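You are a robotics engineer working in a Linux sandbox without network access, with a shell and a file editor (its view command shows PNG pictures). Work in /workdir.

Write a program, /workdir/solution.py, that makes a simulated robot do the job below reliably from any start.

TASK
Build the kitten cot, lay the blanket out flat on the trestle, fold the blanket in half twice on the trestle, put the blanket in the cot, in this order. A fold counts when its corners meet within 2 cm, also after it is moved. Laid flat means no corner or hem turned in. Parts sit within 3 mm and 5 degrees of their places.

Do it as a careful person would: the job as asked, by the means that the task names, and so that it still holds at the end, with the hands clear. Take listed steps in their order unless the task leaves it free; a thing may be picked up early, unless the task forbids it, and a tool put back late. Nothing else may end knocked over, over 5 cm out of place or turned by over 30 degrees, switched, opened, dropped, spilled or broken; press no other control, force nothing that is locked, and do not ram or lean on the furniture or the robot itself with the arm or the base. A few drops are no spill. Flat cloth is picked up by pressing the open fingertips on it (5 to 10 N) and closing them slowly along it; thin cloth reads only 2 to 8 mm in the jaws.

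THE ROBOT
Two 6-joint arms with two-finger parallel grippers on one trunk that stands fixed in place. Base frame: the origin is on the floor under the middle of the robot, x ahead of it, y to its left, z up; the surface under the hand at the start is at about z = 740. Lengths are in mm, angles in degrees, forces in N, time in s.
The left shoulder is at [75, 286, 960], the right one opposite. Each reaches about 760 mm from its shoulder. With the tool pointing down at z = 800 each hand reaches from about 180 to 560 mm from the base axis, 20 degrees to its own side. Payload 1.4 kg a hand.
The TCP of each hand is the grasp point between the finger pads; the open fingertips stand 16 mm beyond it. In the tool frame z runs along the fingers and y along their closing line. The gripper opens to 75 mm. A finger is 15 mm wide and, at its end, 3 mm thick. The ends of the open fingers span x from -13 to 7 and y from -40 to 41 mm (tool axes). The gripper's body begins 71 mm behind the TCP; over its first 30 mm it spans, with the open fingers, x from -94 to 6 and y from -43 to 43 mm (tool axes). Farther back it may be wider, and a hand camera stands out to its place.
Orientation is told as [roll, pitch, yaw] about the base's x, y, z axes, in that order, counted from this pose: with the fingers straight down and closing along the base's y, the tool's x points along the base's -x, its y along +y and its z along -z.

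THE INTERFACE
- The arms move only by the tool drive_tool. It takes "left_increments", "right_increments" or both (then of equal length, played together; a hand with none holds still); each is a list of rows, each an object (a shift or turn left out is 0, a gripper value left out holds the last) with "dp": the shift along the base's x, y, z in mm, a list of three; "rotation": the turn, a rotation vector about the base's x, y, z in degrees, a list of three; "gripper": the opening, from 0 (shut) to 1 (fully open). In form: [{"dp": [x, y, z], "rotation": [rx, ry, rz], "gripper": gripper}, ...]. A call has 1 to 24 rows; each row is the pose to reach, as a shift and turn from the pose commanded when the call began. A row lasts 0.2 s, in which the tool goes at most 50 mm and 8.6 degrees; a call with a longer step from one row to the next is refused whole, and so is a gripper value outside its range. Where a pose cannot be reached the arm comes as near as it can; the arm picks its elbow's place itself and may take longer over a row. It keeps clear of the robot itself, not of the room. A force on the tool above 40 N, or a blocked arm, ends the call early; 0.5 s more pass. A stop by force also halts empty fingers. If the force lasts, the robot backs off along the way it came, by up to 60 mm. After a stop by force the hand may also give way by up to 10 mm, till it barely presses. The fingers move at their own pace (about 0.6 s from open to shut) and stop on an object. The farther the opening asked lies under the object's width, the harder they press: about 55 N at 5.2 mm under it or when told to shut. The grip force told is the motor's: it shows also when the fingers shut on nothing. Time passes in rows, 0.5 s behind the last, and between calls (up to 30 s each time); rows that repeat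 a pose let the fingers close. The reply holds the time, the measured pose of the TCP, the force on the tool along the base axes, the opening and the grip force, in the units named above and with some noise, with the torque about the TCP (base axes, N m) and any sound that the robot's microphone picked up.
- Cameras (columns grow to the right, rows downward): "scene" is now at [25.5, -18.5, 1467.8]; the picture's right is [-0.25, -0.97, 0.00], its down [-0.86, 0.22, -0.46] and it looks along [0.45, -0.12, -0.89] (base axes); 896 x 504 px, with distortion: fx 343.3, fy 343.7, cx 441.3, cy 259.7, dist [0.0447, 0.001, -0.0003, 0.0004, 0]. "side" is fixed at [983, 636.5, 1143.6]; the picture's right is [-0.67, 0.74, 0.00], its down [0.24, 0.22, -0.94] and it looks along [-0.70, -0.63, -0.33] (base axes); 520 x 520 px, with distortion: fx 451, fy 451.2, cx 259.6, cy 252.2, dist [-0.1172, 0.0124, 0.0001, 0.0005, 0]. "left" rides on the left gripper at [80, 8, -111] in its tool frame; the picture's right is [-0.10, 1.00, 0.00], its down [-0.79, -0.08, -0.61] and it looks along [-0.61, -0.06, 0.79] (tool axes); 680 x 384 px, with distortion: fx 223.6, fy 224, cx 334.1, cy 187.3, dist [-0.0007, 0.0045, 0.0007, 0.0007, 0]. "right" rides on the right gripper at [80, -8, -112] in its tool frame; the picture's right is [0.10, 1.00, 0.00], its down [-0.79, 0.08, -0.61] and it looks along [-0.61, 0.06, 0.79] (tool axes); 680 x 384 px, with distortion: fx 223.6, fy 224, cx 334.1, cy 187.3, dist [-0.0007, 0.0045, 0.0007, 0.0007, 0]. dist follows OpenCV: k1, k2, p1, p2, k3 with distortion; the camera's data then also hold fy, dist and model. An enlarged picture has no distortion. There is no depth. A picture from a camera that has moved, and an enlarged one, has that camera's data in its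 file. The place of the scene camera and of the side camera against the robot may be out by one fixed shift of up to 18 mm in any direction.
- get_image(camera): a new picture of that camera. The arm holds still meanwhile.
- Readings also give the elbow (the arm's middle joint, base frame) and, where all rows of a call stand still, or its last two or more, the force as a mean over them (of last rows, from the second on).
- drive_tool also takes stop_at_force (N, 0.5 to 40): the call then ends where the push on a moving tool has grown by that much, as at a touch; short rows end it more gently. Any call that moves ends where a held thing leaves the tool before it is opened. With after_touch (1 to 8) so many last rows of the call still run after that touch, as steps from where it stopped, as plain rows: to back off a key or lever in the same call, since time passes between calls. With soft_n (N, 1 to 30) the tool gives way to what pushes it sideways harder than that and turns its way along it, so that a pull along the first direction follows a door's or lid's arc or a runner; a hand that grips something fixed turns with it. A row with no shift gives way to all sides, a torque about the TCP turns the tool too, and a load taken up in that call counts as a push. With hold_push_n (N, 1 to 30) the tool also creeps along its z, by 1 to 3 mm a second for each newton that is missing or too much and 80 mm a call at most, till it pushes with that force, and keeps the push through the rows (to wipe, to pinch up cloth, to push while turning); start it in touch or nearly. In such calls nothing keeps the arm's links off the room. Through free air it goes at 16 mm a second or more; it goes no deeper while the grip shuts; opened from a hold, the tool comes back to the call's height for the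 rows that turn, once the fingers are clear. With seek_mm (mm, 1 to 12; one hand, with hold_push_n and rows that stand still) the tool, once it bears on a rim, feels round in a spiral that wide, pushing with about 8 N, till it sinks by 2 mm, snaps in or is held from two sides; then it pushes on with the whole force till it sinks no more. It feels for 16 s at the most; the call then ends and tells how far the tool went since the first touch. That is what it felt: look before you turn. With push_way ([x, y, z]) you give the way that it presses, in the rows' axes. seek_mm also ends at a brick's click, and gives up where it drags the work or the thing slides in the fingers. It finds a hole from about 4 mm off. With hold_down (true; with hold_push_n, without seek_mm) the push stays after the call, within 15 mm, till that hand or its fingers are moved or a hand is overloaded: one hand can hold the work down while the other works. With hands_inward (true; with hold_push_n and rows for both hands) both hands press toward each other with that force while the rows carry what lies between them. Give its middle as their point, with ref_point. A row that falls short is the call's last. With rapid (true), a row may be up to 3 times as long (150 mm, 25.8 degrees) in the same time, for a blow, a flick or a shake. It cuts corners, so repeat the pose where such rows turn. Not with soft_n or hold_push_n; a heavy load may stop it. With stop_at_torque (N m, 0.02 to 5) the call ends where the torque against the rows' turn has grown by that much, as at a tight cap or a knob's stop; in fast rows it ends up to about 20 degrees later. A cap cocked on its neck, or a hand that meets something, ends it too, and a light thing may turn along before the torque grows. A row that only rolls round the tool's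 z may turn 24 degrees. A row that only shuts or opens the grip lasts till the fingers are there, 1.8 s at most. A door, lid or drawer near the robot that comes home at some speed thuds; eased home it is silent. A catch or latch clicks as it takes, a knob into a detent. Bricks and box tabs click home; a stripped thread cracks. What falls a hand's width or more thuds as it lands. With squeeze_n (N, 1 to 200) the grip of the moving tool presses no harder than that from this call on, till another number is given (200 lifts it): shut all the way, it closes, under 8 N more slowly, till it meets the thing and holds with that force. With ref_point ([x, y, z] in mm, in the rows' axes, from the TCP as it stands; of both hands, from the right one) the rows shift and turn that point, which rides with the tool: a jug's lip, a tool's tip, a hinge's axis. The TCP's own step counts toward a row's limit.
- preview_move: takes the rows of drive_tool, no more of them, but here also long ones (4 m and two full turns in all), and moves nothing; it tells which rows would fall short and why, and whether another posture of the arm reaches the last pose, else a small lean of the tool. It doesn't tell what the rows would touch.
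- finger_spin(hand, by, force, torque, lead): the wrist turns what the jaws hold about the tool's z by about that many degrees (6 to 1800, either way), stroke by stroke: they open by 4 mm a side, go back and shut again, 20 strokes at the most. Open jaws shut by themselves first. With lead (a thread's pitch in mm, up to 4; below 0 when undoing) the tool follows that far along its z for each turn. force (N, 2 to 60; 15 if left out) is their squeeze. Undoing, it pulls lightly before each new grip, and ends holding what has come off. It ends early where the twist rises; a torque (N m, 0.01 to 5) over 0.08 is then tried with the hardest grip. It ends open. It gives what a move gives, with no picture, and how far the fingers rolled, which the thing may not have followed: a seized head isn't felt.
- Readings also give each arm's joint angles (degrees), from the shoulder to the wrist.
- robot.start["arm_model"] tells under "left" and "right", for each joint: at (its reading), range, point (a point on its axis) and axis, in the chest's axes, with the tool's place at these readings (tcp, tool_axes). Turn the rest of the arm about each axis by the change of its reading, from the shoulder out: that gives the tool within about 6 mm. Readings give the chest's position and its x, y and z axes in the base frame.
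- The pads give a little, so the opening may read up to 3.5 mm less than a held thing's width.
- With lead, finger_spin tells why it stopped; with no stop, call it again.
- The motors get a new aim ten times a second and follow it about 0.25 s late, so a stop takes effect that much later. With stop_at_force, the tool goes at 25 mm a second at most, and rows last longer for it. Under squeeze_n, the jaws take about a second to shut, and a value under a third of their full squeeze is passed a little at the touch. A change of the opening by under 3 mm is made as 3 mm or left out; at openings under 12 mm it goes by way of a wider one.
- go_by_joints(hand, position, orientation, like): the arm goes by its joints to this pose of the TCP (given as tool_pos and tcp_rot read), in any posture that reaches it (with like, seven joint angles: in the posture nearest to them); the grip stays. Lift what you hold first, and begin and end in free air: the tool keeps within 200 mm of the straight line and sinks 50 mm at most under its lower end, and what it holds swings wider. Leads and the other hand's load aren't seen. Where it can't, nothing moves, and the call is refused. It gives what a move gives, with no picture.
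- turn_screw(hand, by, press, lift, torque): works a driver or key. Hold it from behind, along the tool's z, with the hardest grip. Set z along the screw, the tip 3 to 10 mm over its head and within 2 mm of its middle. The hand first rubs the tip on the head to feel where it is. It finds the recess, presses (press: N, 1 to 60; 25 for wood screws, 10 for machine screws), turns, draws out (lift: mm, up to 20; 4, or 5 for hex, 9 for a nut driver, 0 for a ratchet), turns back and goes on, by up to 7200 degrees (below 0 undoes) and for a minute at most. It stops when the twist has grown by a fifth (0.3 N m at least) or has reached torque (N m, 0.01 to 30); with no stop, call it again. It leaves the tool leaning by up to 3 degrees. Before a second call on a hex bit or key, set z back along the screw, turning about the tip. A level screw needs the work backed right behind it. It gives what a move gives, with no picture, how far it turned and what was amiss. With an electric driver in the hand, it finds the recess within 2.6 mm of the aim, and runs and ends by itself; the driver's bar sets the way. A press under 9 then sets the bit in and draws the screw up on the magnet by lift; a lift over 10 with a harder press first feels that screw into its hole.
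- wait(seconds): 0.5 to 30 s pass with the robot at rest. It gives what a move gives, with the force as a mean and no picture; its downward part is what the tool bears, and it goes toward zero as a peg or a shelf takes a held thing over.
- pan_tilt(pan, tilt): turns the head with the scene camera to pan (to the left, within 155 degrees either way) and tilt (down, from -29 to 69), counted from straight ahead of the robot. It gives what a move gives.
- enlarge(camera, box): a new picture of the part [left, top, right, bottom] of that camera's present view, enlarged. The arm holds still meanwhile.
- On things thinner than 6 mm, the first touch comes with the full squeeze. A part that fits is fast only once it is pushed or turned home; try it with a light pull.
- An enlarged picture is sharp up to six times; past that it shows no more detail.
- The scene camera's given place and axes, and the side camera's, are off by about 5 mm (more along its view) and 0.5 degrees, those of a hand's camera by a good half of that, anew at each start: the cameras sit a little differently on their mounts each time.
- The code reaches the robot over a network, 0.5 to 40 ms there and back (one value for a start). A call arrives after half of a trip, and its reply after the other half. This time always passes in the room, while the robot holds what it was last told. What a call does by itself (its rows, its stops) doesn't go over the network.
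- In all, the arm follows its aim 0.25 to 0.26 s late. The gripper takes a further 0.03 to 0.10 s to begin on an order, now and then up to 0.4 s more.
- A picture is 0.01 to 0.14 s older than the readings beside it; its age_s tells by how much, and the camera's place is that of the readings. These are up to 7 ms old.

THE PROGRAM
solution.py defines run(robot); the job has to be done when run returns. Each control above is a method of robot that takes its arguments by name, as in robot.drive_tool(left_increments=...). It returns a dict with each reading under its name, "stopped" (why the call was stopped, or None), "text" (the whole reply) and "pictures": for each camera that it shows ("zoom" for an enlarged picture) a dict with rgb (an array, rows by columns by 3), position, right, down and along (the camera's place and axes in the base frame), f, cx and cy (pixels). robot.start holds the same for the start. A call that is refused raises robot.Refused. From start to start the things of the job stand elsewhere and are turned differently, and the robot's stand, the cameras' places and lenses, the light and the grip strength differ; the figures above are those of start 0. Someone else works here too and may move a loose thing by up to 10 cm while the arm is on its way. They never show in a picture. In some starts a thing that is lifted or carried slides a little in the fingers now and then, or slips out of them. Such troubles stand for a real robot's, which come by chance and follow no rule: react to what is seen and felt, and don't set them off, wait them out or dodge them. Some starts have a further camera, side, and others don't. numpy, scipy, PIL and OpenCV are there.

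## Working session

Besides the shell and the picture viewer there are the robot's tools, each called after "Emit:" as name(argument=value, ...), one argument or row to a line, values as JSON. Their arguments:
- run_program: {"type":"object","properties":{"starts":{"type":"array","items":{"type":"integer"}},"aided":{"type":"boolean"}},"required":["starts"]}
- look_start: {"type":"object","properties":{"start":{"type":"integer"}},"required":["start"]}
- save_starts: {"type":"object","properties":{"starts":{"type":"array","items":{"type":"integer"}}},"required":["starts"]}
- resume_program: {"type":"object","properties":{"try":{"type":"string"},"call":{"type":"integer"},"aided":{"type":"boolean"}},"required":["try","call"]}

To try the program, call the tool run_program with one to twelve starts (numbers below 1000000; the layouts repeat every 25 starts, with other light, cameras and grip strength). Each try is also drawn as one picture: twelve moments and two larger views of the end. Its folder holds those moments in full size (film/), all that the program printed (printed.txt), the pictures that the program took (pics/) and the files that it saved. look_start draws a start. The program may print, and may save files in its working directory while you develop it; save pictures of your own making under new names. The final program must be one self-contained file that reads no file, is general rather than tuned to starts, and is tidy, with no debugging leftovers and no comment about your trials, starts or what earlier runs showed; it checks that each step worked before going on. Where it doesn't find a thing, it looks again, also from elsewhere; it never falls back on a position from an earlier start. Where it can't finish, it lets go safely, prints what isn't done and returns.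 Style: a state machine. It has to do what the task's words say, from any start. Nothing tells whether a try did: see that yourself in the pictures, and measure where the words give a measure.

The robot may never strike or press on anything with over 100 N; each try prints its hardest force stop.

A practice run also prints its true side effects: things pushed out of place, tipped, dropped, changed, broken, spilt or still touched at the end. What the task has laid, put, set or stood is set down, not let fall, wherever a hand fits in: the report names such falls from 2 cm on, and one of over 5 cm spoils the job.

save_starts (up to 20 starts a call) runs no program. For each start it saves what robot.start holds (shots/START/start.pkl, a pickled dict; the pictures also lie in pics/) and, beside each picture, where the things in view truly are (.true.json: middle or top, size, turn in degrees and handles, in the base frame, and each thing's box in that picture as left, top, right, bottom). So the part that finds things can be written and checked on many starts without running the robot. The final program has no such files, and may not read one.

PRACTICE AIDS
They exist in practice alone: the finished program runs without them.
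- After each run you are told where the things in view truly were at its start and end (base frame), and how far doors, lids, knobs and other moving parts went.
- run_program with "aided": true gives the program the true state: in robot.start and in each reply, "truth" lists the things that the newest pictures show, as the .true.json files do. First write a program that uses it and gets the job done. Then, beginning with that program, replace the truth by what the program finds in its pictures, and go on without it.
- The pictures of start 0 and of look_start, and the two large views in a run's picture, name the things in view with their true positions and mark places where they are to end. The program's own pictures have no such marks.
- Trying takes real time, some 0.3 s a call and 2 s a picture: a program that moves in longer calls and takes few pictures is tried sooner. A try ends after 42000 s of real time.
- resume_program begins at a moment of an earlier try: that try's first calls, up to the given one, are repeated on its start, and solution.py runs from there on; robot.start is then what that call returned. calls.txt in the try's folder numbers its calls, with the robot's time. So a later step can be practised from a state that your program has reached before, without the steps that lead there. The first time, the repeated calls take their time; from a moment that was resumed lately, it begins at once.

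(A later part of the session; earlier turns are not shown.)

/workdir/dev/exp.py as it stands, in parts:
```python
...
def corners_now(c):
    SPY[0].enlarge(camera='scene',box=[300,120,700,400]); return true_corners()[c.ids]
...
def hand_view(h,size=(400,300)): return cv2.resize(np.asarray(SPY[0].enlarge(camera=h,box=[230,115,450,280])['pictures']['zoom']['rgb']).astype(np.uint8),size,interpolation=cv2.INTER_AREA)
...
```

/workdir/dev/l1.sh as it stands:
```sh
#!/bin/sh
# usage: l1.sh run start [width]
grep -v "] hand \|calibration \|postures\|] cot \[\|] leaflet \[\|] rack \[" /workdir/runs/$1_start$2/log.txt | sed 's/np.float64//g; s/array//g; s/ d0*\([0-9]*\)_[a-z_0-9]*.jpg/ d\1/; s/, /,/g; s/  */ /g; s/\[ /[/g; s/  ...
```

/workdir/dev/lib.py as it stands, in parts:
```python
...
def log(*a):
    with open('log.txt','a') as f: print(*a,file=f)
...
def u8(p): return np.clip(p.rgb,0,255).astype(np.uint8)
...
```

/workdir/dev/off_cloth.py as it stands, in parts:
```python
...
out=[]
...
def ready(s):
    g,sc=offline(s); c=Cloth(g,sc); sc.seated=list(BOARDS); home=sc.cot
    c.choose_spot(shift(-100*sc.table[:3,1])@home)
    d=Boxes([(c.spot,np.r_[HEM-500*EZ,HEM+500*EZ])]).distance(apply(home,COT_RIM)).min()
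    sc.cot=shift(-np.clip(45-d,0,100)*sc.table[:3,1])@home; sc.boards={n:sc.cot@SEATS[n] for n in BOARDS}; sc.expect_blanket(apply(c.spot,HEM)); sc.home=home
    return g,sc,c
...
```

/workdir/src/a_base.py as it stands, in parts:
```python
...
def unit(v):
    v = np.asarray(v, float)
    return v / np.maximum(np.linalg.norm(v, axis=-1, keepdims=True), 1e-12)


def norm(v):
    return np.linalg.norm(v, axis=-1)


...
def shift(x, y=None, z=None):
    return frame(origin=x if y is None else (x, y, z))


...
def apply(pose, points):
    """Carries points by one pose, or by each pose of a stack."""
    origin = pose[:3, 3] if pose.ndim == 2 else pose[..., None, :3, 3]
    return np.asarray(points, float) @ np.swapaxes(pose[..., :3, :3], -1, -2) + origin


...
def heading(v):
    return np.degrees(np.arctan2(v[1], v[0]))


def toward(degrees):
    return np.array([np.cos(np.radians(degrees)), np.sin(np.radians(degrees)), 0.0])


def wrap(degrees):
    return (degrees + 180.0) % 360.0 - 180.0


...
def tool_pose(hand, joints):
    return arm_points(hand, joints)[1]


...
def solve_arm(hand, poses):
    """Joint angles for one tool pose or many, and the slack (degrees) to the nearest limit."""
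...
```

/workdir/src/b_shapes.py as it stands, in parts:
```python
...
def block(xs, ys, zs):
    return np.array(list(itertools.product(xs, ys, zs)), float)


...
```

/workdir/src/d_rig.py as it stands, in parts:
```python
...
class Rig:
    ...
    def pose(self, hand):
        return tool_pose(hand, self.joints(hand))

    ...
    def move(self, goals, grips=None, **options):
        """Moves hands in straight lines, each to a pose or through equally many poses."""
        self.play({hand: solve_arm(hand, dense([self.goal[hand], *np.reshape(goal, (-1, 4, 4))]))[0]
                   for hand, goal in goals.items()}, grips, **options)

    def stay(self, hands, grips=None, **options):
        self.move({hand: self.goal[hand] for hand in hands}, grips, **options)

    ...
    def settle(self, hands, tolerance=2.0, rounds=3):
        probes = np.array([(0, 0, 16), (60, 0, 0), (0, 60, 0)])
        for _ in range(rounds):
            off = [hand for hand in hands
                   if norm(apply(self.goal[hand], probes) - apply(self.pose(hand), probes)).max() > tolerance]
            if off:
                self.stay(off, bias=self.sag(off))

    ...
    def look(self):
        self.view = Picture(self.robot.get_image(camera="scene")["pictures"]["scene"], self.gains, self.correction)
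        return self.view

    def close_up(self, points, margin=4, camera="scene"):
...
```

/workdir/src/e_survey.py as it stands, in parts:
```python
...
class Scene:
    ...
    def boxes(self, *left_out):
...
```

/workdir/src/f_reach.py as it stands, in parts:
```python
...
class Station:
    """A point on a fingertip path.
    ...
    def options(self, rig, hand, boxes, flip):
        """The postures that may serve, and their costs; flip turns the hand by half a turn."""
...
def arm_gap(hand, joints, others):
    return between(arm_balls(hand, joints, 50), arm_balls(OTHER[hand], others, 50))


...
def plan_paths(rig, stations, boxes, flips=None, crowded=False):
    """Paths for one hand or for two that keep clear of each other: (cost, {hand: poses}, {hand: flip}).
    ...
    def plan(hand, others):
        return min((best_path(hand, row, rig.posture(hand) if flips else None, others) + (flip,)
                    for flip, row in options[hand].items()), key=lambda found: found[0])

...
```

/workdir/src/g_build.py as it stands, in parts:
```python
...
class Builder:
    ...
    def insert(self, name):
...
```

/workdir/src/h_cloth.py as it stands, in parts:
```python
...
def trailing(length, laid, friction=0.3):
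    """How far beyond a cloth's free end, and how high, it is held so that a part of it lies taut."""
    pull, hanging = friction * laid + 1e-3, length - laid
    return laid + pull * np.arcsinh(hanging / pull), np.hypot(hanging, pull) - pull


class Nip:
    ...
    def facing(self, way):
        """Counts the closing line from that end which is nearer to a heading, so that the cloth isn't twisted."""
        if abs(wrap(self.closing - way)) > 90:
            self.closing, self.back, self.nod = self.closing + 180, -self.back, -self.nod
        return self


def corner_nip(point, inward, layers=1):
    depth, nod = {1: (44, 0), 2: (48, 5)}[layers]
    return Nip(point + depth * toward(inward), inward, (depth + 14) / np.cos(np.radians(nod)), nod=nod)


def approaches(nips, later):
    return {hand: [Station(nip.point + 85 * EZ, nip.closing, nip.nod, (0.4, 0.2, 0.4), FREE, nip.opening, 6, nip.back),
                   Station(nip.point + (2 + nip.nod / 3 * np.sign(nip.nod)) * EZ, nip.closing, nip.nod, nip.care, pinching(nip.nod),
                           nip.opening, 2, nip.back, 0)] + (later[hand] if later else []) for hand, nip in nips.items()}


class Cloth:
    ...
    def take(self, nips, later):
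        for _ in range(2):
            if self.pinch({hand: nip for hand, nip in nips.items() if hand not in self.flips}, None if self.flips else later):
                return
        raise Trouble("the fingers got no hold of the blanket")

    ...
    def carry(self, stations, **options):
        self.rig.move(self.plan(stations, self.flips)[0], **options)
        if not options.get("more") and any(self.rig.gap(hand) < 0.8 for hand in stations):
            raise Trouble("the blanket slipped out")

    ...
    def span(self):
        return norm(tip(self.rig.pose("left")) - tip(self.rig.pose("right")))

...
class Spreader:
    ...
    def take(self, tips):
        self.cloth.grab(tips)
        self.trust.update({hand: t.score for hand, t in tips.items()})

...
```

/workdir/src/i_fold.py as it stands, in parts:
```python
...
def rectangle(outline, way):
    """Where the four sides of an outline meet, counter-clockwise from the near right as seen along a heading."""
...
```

```bash
cd /workdir && sh dev/l1.sh 053 1 300; cp runs/053_start1/d*scoop.jpg /tmp/m.jpg
```

```text
BEGIN Sun Jan 3 16:33:28 2027 exec(open('/workdir/dev/e1.py').read(),{**globals(),'robot':robot})
1 0s blanket 0.53 TRUE [[555,160,743],[563,139,756],[512,-363,748],[513,-350,743]] 0.52 d1
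5 201s pressed [(([1.9,3.1,5.2]),([0.1,-0.3,-0.9])),(([-2.3, 0.8, 2.4]),([0.6, 0.1,-0.8]))] 
9 211s pinched [44,16,8,0.5,0,12,5] [('l',6.7,([9,12,36])),('r',7.0,([-2,11,39]))] CORNER [[3,0,13],[-14,0,10]] CORNER [[0,144,10]] d2
LAND left z [0.8 0.2 -0.6] tip-end [-34. -29. 21.] start [[-50.0,20.0],[-30.0,30.0]] held [[-11.0,-13.0,-2.0],[-6.0,-2.0,8.0]] free [[53.0,-8.0],[80.0,19.0]] lower moved [37. -3.]
LAND right z [-0.6 0. -0.8] tip-end [-37. 36. 19.] start [] held [] free [] lower moved [37. -3.]
done L1 [529. -225.] L2,L3,L4 [[11,-1,5],[8,-8,19],[-21,-32,30]] e 40 max 44
28 229s scoop d3
30 231s blanket 0.28 TRUE [[497,-204,773],[521,-233,762],[528,-236,748],[529,-225,743]] 0.27 d4
FOLD2 [198 272 212 263] [11,1,8] [9,-7,22] [-16,-35,33] max 44
31 231s zoom d5
END Sun Jan 3 16:37:59 2027
```

View /tmp/m.jpg

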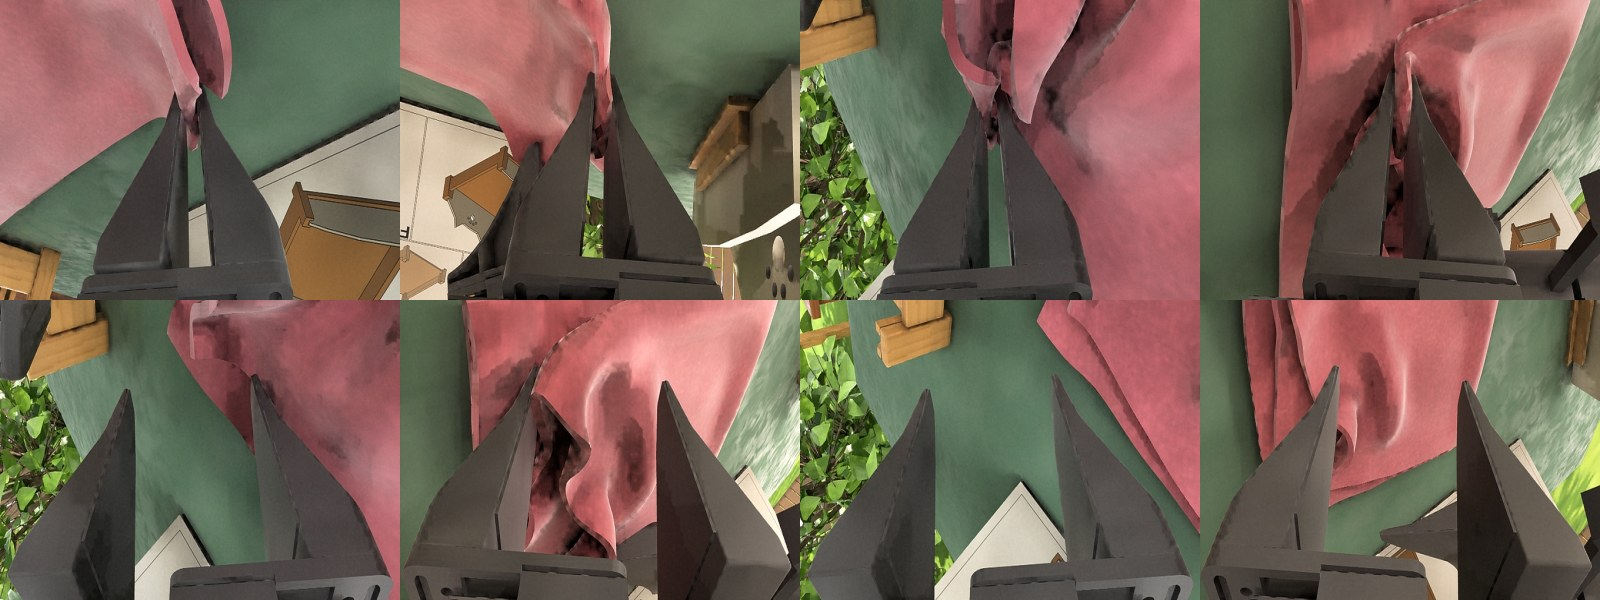

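```bash
cd /workdir && cat >> dev/exp.py <<'E'
L=dict(grip=22,run=35,rise=0,nod=35,splay=50,low=12,short=0,wide=24,sway=35,mu=0.25)
def lay_course(place,span,length):
    H=length-L['grip']; lying=length/2+25; last=trailing(H,lying)
    rows=[(-L['run'],H+25)]+[(x-L['run'],z) for x,z in (trailing(H,s*H) for s in (0.04,0.2,0.4))]+[(last[0]-L['run'],last[1]),last]
    return {h:[Station(apply(place,(x,SIDE[h]*span/2,z)),heading(place[:3,0]),0,(0.5,0.15,0.3),sway=-SIDE[h]*L['sway'],give=0 if k else 60) for k,(x,z) in enumerate(rows)] for h in HANDS}
def back_course(place,span,length,layers,hems,rises):
    h=length/2-L['grip']; way=heading(place[:3,0]); out={}
    for hand in HANDS:
        s=SIDE[hand]; rows=[(0,h,0)]+[trailing(h,k*h,L['mu'])+(k,) for k in (0.15,0.4,0.65)]
        out[hand]=[Station(apply(place,(hems[hand]+length/2-x,s*span/2,z+rises[hand]+6*layers)),way-s*L['splay']*k,L['nod']*k,(0.5,0.15,0.3),sway=-s*L['sway']*(1-k),give=0,opening=10,margin=8) for x,z,k in rows]
        out[hand].append(Station(apply(place,(hems[hand]+L['grip']+L['short'],s*span/2,L['low']+7*layers)),way-s*L['splay'],L['nod'],(0.7,0.5,0.7),give=0,opening=L['wide'],margin=4))
    return out
def taut(c):
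    rig=c.rig
    while True:
        across=tip(rig.goal['left'])-tip(rig.goal['right'])
        if norm(across)>c.span()+14: log('taut',norm(across),c.span()); return c.span()
        rig.move({h:shift(10*SIDE[h]*unit(across))@rig.goal[h] for h in HANDS})
def strip_lift(corners,place):
    start=corners[2:].mean(0); end=corners[:2].mean(0); way=heading(end-start); half=norm(corners[3]-corners[2])/2-16; goal=heading(place[:3,0]); top=LONG+15
    mid=start+0.4*(end-start); over=apply(place,(40,0,0))
    rows=[(start+25*toward(way),110,way),(start+120*toward(way),330,way),(mid,top,way+0.25*wrap(goal-way)),((mid+over)/2,top+10,way+0.65*wrap(goal-way)),(over,top+10,goal)]
    return {h:[Station(p+SIDE[h]*half*toward(w+90)+z*EZ,w,0,(0.4,0.15,0.2),sway=-SIDE[h]*L['sway'],give=30) for p,z,w in rows] for h in HANDS}
def lfold(c,place,length,layers,see=True):
    rig=c.rig; span=taut(c)+6; ims=[]; R=place[:3,:3]
    shot=lambda: ims.append(cv2.resize(u8(rig.close_up(apply(place,block((-80,length/2+60),(-span/2-90,span/2+90),[0])),0)),(533,300),interpolation=cv2.INTER_AREA)) if see else None
    st=lay_course(place,span,length); paths=c.plan(st,c.flips)[0]
    rig.move({h:p[0] for h,p in paths.items()},pace=0.3); rig.stay(HANDS,bias=rig.sag(HANDS,0.7),rows=4); log('hanging',((corners_now(c)-place[:3,3])@R).round().tolist())
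    rig.move({h:p[1:] for h,p in paths.items()},pace=0.4); shot(); C=(corners_now(c)-place[:3,3])@R; log('laid',C.round().tolist(),[((tip(rig.pose(h))-place[:3,3])@R).round() for h in HANDS])
    low=C[C[:,2]<40]; hems=dict.fromkeys(HANDS,low[:,0].min()) if layers>1 else {h:low[np.argmax(SIDE[h]*low[:,1]),0] for h in HANDS}
    paths=c.plan(back_course(place,span,length,layers,hems,dict.fromkeys(HANDS,L['rise'])),c.flips)[0]
    rig.move({h:p[0] for h,p in paths.items()},pace=0.4,bias=rig.sag(HANDS,0.7))
    rig.move({h:p[1:3] for h,p in paths.items()},pace=0.4,bias=rig.sag(HANDS,0.5)); shot(); log('half',((corners_now(c)-place[:3,3])@R).round().tolist(),[(tip(rig.pose(h))-tip(rig.goal[h])).round() for h in HANDS])
    rig.move({h:p[3:] for h,p in paths.items()},pace=0.3,bias=rig.sag(HANDS,0.5)); rig.settle(HANDS,4,1); shot()
    log('down',((corners_now(c)-place[:3,3])@R).round().tolist(),[(((tip(rig.pose(h))-place[:3,3])@R).round(),rig.goal[h][:3,2]@R) for h in HANDS])
    if see: ims+=[cv2.resize(hand_view(h),(533,300)) for h in HANDS]
    c.flips={}
    with contextlib.suppress(Stopped): rig.stay(HANDS,dict.fromkeys(HANDS,L['wide']),rows=4)
    rig.move({h:[rig.goal[h]@shift(-45*EZ),shift(70*EZ)@rig.goal[h]@shift(-45*EZ)] for h in HANDS},pace=0.4); shot()
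    C=(corners_now(c)-place[:3,3])@R; log('free',C.round().tolist(),'max',int(max(norm((a-b)[:2]) for a in C for b in C)))
    return ims
def strip_fold(c,place,corners=None):
    corners=rectangle(c.look(),c.way()) if corners is None else corners; way=heading(corners[:2].mean(0)-corners[2:].mean(0))
    nips={'left':corner_nip(corners[2],way-45,2).facing(way),'right':corner_nip(corners[3],way+45,2).facing(way)}
    lift=strip_lift(corners,place); land=back_course(place,165,517,2,dict.fromkeys(HANDS,0),dict.fromkeys(HANDS,0))
    c.take(nips,{h:lift[h][1::2]+land[h][::4] for h in HANDS}); c.carry(lift,pace=0.5)
    return lfold(c,place,517,2)
E
cat > dev/off2.py <<'E'
import sys; sys.path.insert(0,'/workdir/dev')
from off_cloth import *
from exp import *
import exp
lib.trace=lambda *a,**k:None
for s in map(int,sys.argv[1:]):
    g,sc,c=ready(s)
    R=np.array([c.at(x,y) for x,y in ((-150,-258),(50,-258),(50,258),(-150,258))]); way=c.way(-90)
    for hx in (290,330):
        place=shift(hx,-40,740)
        nips={'left':corner_nip(R[2],way-45,2).facing(way),'right':corner_nip(R[3],way+45,2).facing(way)}
        lift=strip_lift(R,place); lay=lay_course(place,170,517); land=back_course(place,170,517,2,dict.fromkeys(HANDS,0),dict.fromkeys(HANDS,0))
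        t=time.time(); cost,paths,flips=plan_paths(g,approaches(nips,{h:lift[h]+lay[h]+land[h] for h in HANDS}),sc.boxes('table','blanket'))
        print(s,hx,cost,flips,time.time()-t)
        if paths:
            for k in range(len(paths['left'])): print('   ',k,*[(tip(paths[h][k]).round(),paths[h][k][:3,2],paths[h][k][:3,1]) for h in HANDS],round(arm_gap('left',*[solve_arm(h,paths[h][k])[0] for h in HANDS])))
E
python3 dev/off2.py 1 | sed 's/array//g'
```

```text
1 290 25.34657746161966 {'right': 1, 'left': 1} 7.2101263999938965
    0 (([470., 194., 819.]), ([ 0.2, -0.4, -0.9]), ([ 0.7,  0.7, -0.2])) (([289., 188., 825.]), ([ 0.2,  0.4, -0.9]), ([-0.9,  0.5, -0. ])) 66
    1 (([470., 194., 741.]), ([ 0.1, -0.2, -1. ]), ([ 0.7,  0.7, -0.1])) (([291., 190., 741.]), ([ 0.3,  0.2, -0.9]), ([-0.8,  0.6, -0.1])) 50
    2 (([466., 181., 850.]), ([-0. , -0.4, -0.9]), ([ 0.5,  0.8, -0.4])) (([298., 181., 850.]), ([ 0.2,  0.4, -0.9]), ([-0.7,  0.7,  0.2])) 52
    3 (([ 466.,   86., 1070.]), ([ 0.2, -0.8, -0.6]), ([ 0.2,  0.6, -0.8])) (([ 298.,   86., 1070.]), ([ 0.4,  0.4, -0.8]), ([-0.5,  0.8,  0.2])) 63
    4 (([ 460.,   32., 1275.]), ([ 0.7, -0.7, -0.3]), ([-0.1,  0.4, -0.9])) (([ 304.,  -33., 1275.]), ([ 0.7,  0.6, -0.4]), ([-0.6,  0.8,  0.2])) 57
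    5 (([ 400.,   51., 1285.]), ([ 0.5, -0.8, -0.4]), ([-0.4,  0.2, -0.9])) (([ 312.,  -92., 1285.]), ([ 0.7,  0.6, -0.4]), ([-0.7,  0.7, -0. ])) 158
    6 (([ 330.,   44., 1285.]), ([ 0.3, -0.9, -0.4]), ([-0.6,  0.2, -0.8])) (([ 330., -124., 1285.]), ([ 0.6,  0.7, -0.4]), ([-0.8,  0.5, -0.4])) 156
    7 (([ 255.,   45., 1260.]), ([ 0.2, -0.8, -0.5]), ([-0.8,  0.2, -0.6])) (([ 255., -125., 1260.]), ([ 0.4,  0.8, -0.4]), ([-0.9,  0.2, -0.4])) 164
    8 (([ 305.,   45., 1209.]), ([ 0.2, -0.8, -0.5]), ([-0.8,  0.2, -0.6])) (([ 305., -125., 1209.]), ([ 0.3,  0.9, -0.4]), ([-0.9,  0.3, -0.2])) 163
    9 (([ 452.,   45., 1107.]), ([ 0.1, -0.8, -0.6]), ([-1. , -0. , -0.2])) (([ 452., -125., 1107.]), ([ 0.3,  0.7, -0.6]), ([-0.9,  0.3, -0.2])) 160
    10 (([590.,  45., 983.]), ([ 0.3, -0.6, -0.7]), ([-0.9, -0. , -0.4])) (([ 590., -125.,  983.]), ([ 0.3,  0.7, -0.6]), ([-0.9,  0.3, -0.2])) 136
    11 (([678.,  45., 883.]), ([ 0.5, -0.4, -0.7]), ([-0.8, -0. , -0.6])) (([ 678., -125.,  883.]), ([ 0.5,  0.7, -0.6]), ([-0.9,  0.2, -0.4])) 100
    12 (([713.,  45., 883.]), ([ 0.7, -0.4, -0.6]), ([-0.6, -0. , -0.8])) (([ 713., -125.,  883.]), ([ 0.6,  0.6, -0.5]), ([-0.8,  0.2, -0.6])) 96
    13 (([548.,  45., 988.]), ([ 0.3, -0.6, -0.7]), ([-0.9, -0. , -0.4])) (([ 548., -125.,  988.]), ([ 0.3,  0.6, -0.7]), ([-0.9, -0. , -0.4])) 132
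    14 (([479.,  45., 944.]), ([ 0.2, -0.6, -0.7]), ([-0.9,  0.1, -0.4])) (([ 479., -125.,  944.]), ([ 0.3,  0.5, -0.8]), ([-0.9, -0.1, -0.4])) 122
    15 (([395.,  45., 872.]), ([ 0.1, -0.7, -0.7]), ([-0.9,  0.3, -0.4])) (([ 395., -125.,  872.]), ([ 0.1,  0.3, -1. ]), ([-0.9, -0.3, -0.2])) 106
    16 (([337.,  45., 805.]), ([ 0.1, -0.5, -0.8]), ([-0.8,  0.5, -0.4])) (([ 337., -125.,  805.]), ([ 0.1,  0.3, -1. ]), ([-0.8, -0.5, -0.2])) 103
    17 (([312.,  45., 766.]), ([ 0.1, -0.4, -0.9]), ([-0.6,  0.7, -0.4])) (([ 312., -125.,  766.]), ([ 0.1,  0.2, -1. ]), ([-0.6, -0.7, -0.2])) 92
1 330 inf {} 1.8258111476898193
```

```bash
cd /workdir && python3 - <<'E'
s=open('dev/exp.py').read()
a=s.index("    H=length-L['grip']; lying"); b=s.index("    return {h:[Station(apply(place,(x,SIDE[h]*span/2,z))")
s=s[:a]+"""    H=length-L['grip']; lying=length/2+15
    rows=[(x-L['run'],z) for x,z in ((0,H+25),trailing(H,15),trailing(H,60))]+[trailing(H,70),trailing(H,0.7*lying,0.25),trailing(H,lying,0.12)]
"""+s[b:]
s=s.replace("L['nod'],(0.7,0.5,0.7),give=0","L['nod'],(1.5,1,1.5),give=0")
open('dev/exp.py','w').write(s)
E
cat > dev/off3.py <<'E'
import sys; sys.path.insert(0,'/workdir/dev')
from off_cloth import *
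from exp import *
g,sc,c=ready(1)
for x in (270,300,330,360):
  for y in (-30,-85,-160,-245,-350,-450):
    out=[]
    for splay in (45,70):
      for flip in (0,1):
        st=Station((x,y,766),splay,40,(1.5,1,1.5),give=0,opening=24,margin=4); j,cs=st.options(g,'right',BODY,flip)
        out.append('%5.1f %s'%(cs.min(),tool_pose('right',j[np.argmin(cs)])[:3,2]) if len(cs) else 'none')
    print(x,y,*out,sep=' | ')
E
python3 dev/off3.py
```

```text
270 | -30 |   3.2 [-0.   0.6 -0.8] |   4.5 [-0.1  0.8 -0.7] |   1.5 [-0.2  0.6 -0.7] |   4.9 [-0.1  0.5 -0.8]
270 | -85 |   3.2 [-0.   0.6 -0.8] |   4.6 [-0.   0.6 -0.8] |   1.5 [-0.2  0.6 -0.7] |   5.8 [-0.1  0.5 -0.8]
270 | -160 |   3.2 [-0.   0.6 -0.8] |   6.6 [-0.   0.3 -1. ] |   1.5 [-0.2  0.6 -0.7] |  11.2 [-0.1  0.4 -0.9]
270 | -245 |   3.2 [-0.   0.6 -0.8] |   7.4 [ 0.1  0.3 -1. ] |   1.5 [-0.2  0.6 -0.7] |  15.2 [ 0.  0. -1.]
270 | -350 |   3.2 [-0.   0.6 -0.8] |  10.7 [ 0.2  0.1 -1. ] |   1.5 [-0.2  0.6 -0.7] |   6.2 [-0.1  0.9 -0.4]
270 | -450 |   0.4 [ 0.3  0.6 -0.8] |   9.1 [ 0.2  0.9 -0.4] |   0.1 [ 0.2  0.6 -0.8] |   3.0 [ 0.3  0.7 -0.6]
300 | -30 |   1.5 [ 0.1  0.7 -0.7] |   1.5 [ 0.1  0.7 -0.7] |   0.4 [ 0.   0.6 -0.8] |   2.0 [ 0.1  0.4 -0.9]
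300 | -85 |   1.5 [ 0.1  0.7 -0.7] |   1.5 [ 0.1  0.7 -0.7] |   0.4 [ 0.   0.6 -0.8] |   2.3 [ 0.2  0.6 -0.8]
300 | -160 |   1.5 [ 0.1  0.7 -0.7] |   2.1 [ 0.1  0.4 -0.9] |   0.4 [ 0.   0.6 -0.8] |   4.7 [ 0.2  0.3 -0.9]
300 | -245 |   1.5 [ 0.1  0.7 -0.7] |   4.2 [ 0.2  0.4 -0.9] |   0.4 [ 0.   0.6 -0.8] |  10.1 [ 0.2  0.1 -1. ]
300 | -350 |   1.5 [ 0.1  0.7 -0.7] |   9.2 [ 0.4  0.1 -0.9] |   0.4 [ 0.   0.6 -0.8] |   6.3 [ 0.1  0.9 -0.4]
300 | -450 |   0.4 [ 0.3  0.6 -0.8] |   9.5 [ 0.2  0.9 -0.4] |   0.1 [ 0.2  0.6 -0.8] |   5.1 [ 0.3  0.9 -0.4]
330 | -30 |   0.1 [ 0.4  0.4 -0.8] |   0.4 [ 0.3  0.6 -0.8] |   0.1 [ 0.2  0.6 -0.8] |   1.0 [ 0.2  0.6 -0.8]
330 | -85 |   0.1 [ 0.4  0.4 -0.8] |   0.4 [ 0.3  0.6 -0.8] |   0.1 [ 0.2  0.6 -0.8] |   1.9 [ 0.3  0.5 -0.8]
330 | -160 |   0.1 [ 0.4  0.4 -0.8] |   1.4 [ 0.3  0.3 -0.9] |   0.1 [ 0.2  0.6 -0.8] |   4.6 [ 0.4  0.2 -0.9]
330 | -245 |   0.1 [ 0.4  0.4 -0.8] |   2.7 [ 0.4  0.2 -0.9] |   0.1 [ 0.2  0.6 -0.8] |   8.2 [ 0.4  0.1 -0.9]
330 | -350 |   0.1 [ 0.4  0.4 -0.8] |   7.0 [ 0.4 -0.1 -0.9] |   0.1 [ 0.2  0.6 -0.8] |   9.5 [-0.2  0.9 -0.4]
330 | -450 |   0.1 [ 0.4  0.4 -0.8] |  13.4 [ 0.4 -0.2 -0.9] |   0.1 [ 0.2  0.6 -0.8] |   6.4 [ 0.1  0.8 -0.6]
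360 | -30 |   0.1 [ 0.4  0.4 -0.8] |   0.1 [ 0.4  0.4 -0.8] |   0.1 [ 0.2  0.6 -0.8] |   0.7 [ 0.4  0.5 -0.8]
360 | -85 |   0.1 [ 0.4  0.4 -0.8] |   0.1 [ 0.4  0.4 -0.8] |   0.1 [ 0.2  0.6 -0.8] |   1.4 [ 0.3  0.5 -0.8]
360 | -160 |   0.1 [ 0.4  0.4 -0.8] |   0.1 [ 0.4  0.4 -0.8] |   0.1 [ 0.2  0.6 -0.8] |   2.8 [ 0.5  0.4 -0.8]
360 | -245 |   0.1 [ 0.4  0.4 -0.8] |   1.6 [ 0.5  0.3 -0.8] |   0.1 [ 0.2  0.6 -0.8] |   7.1 [ 0.4  0.1 -0.9]
360 | -350 |   0.1 [ 0.4  0.4 -0.8] |   5.3 [ 0.5 -0.2 -0.8] |   0.1 [ 0.2  0.6 -0.8] |  10.9 [ 0.1  0.9 -0.4]
360 | -450 |   0.1 [ 0.4  0.4 -0.8] |  10.7 [ 0.5 -0.5 -0.7] |   0.1 [ 0.2  0.6 -0.8] |   7.1 [ 0.1  0.8 -0.6]
```

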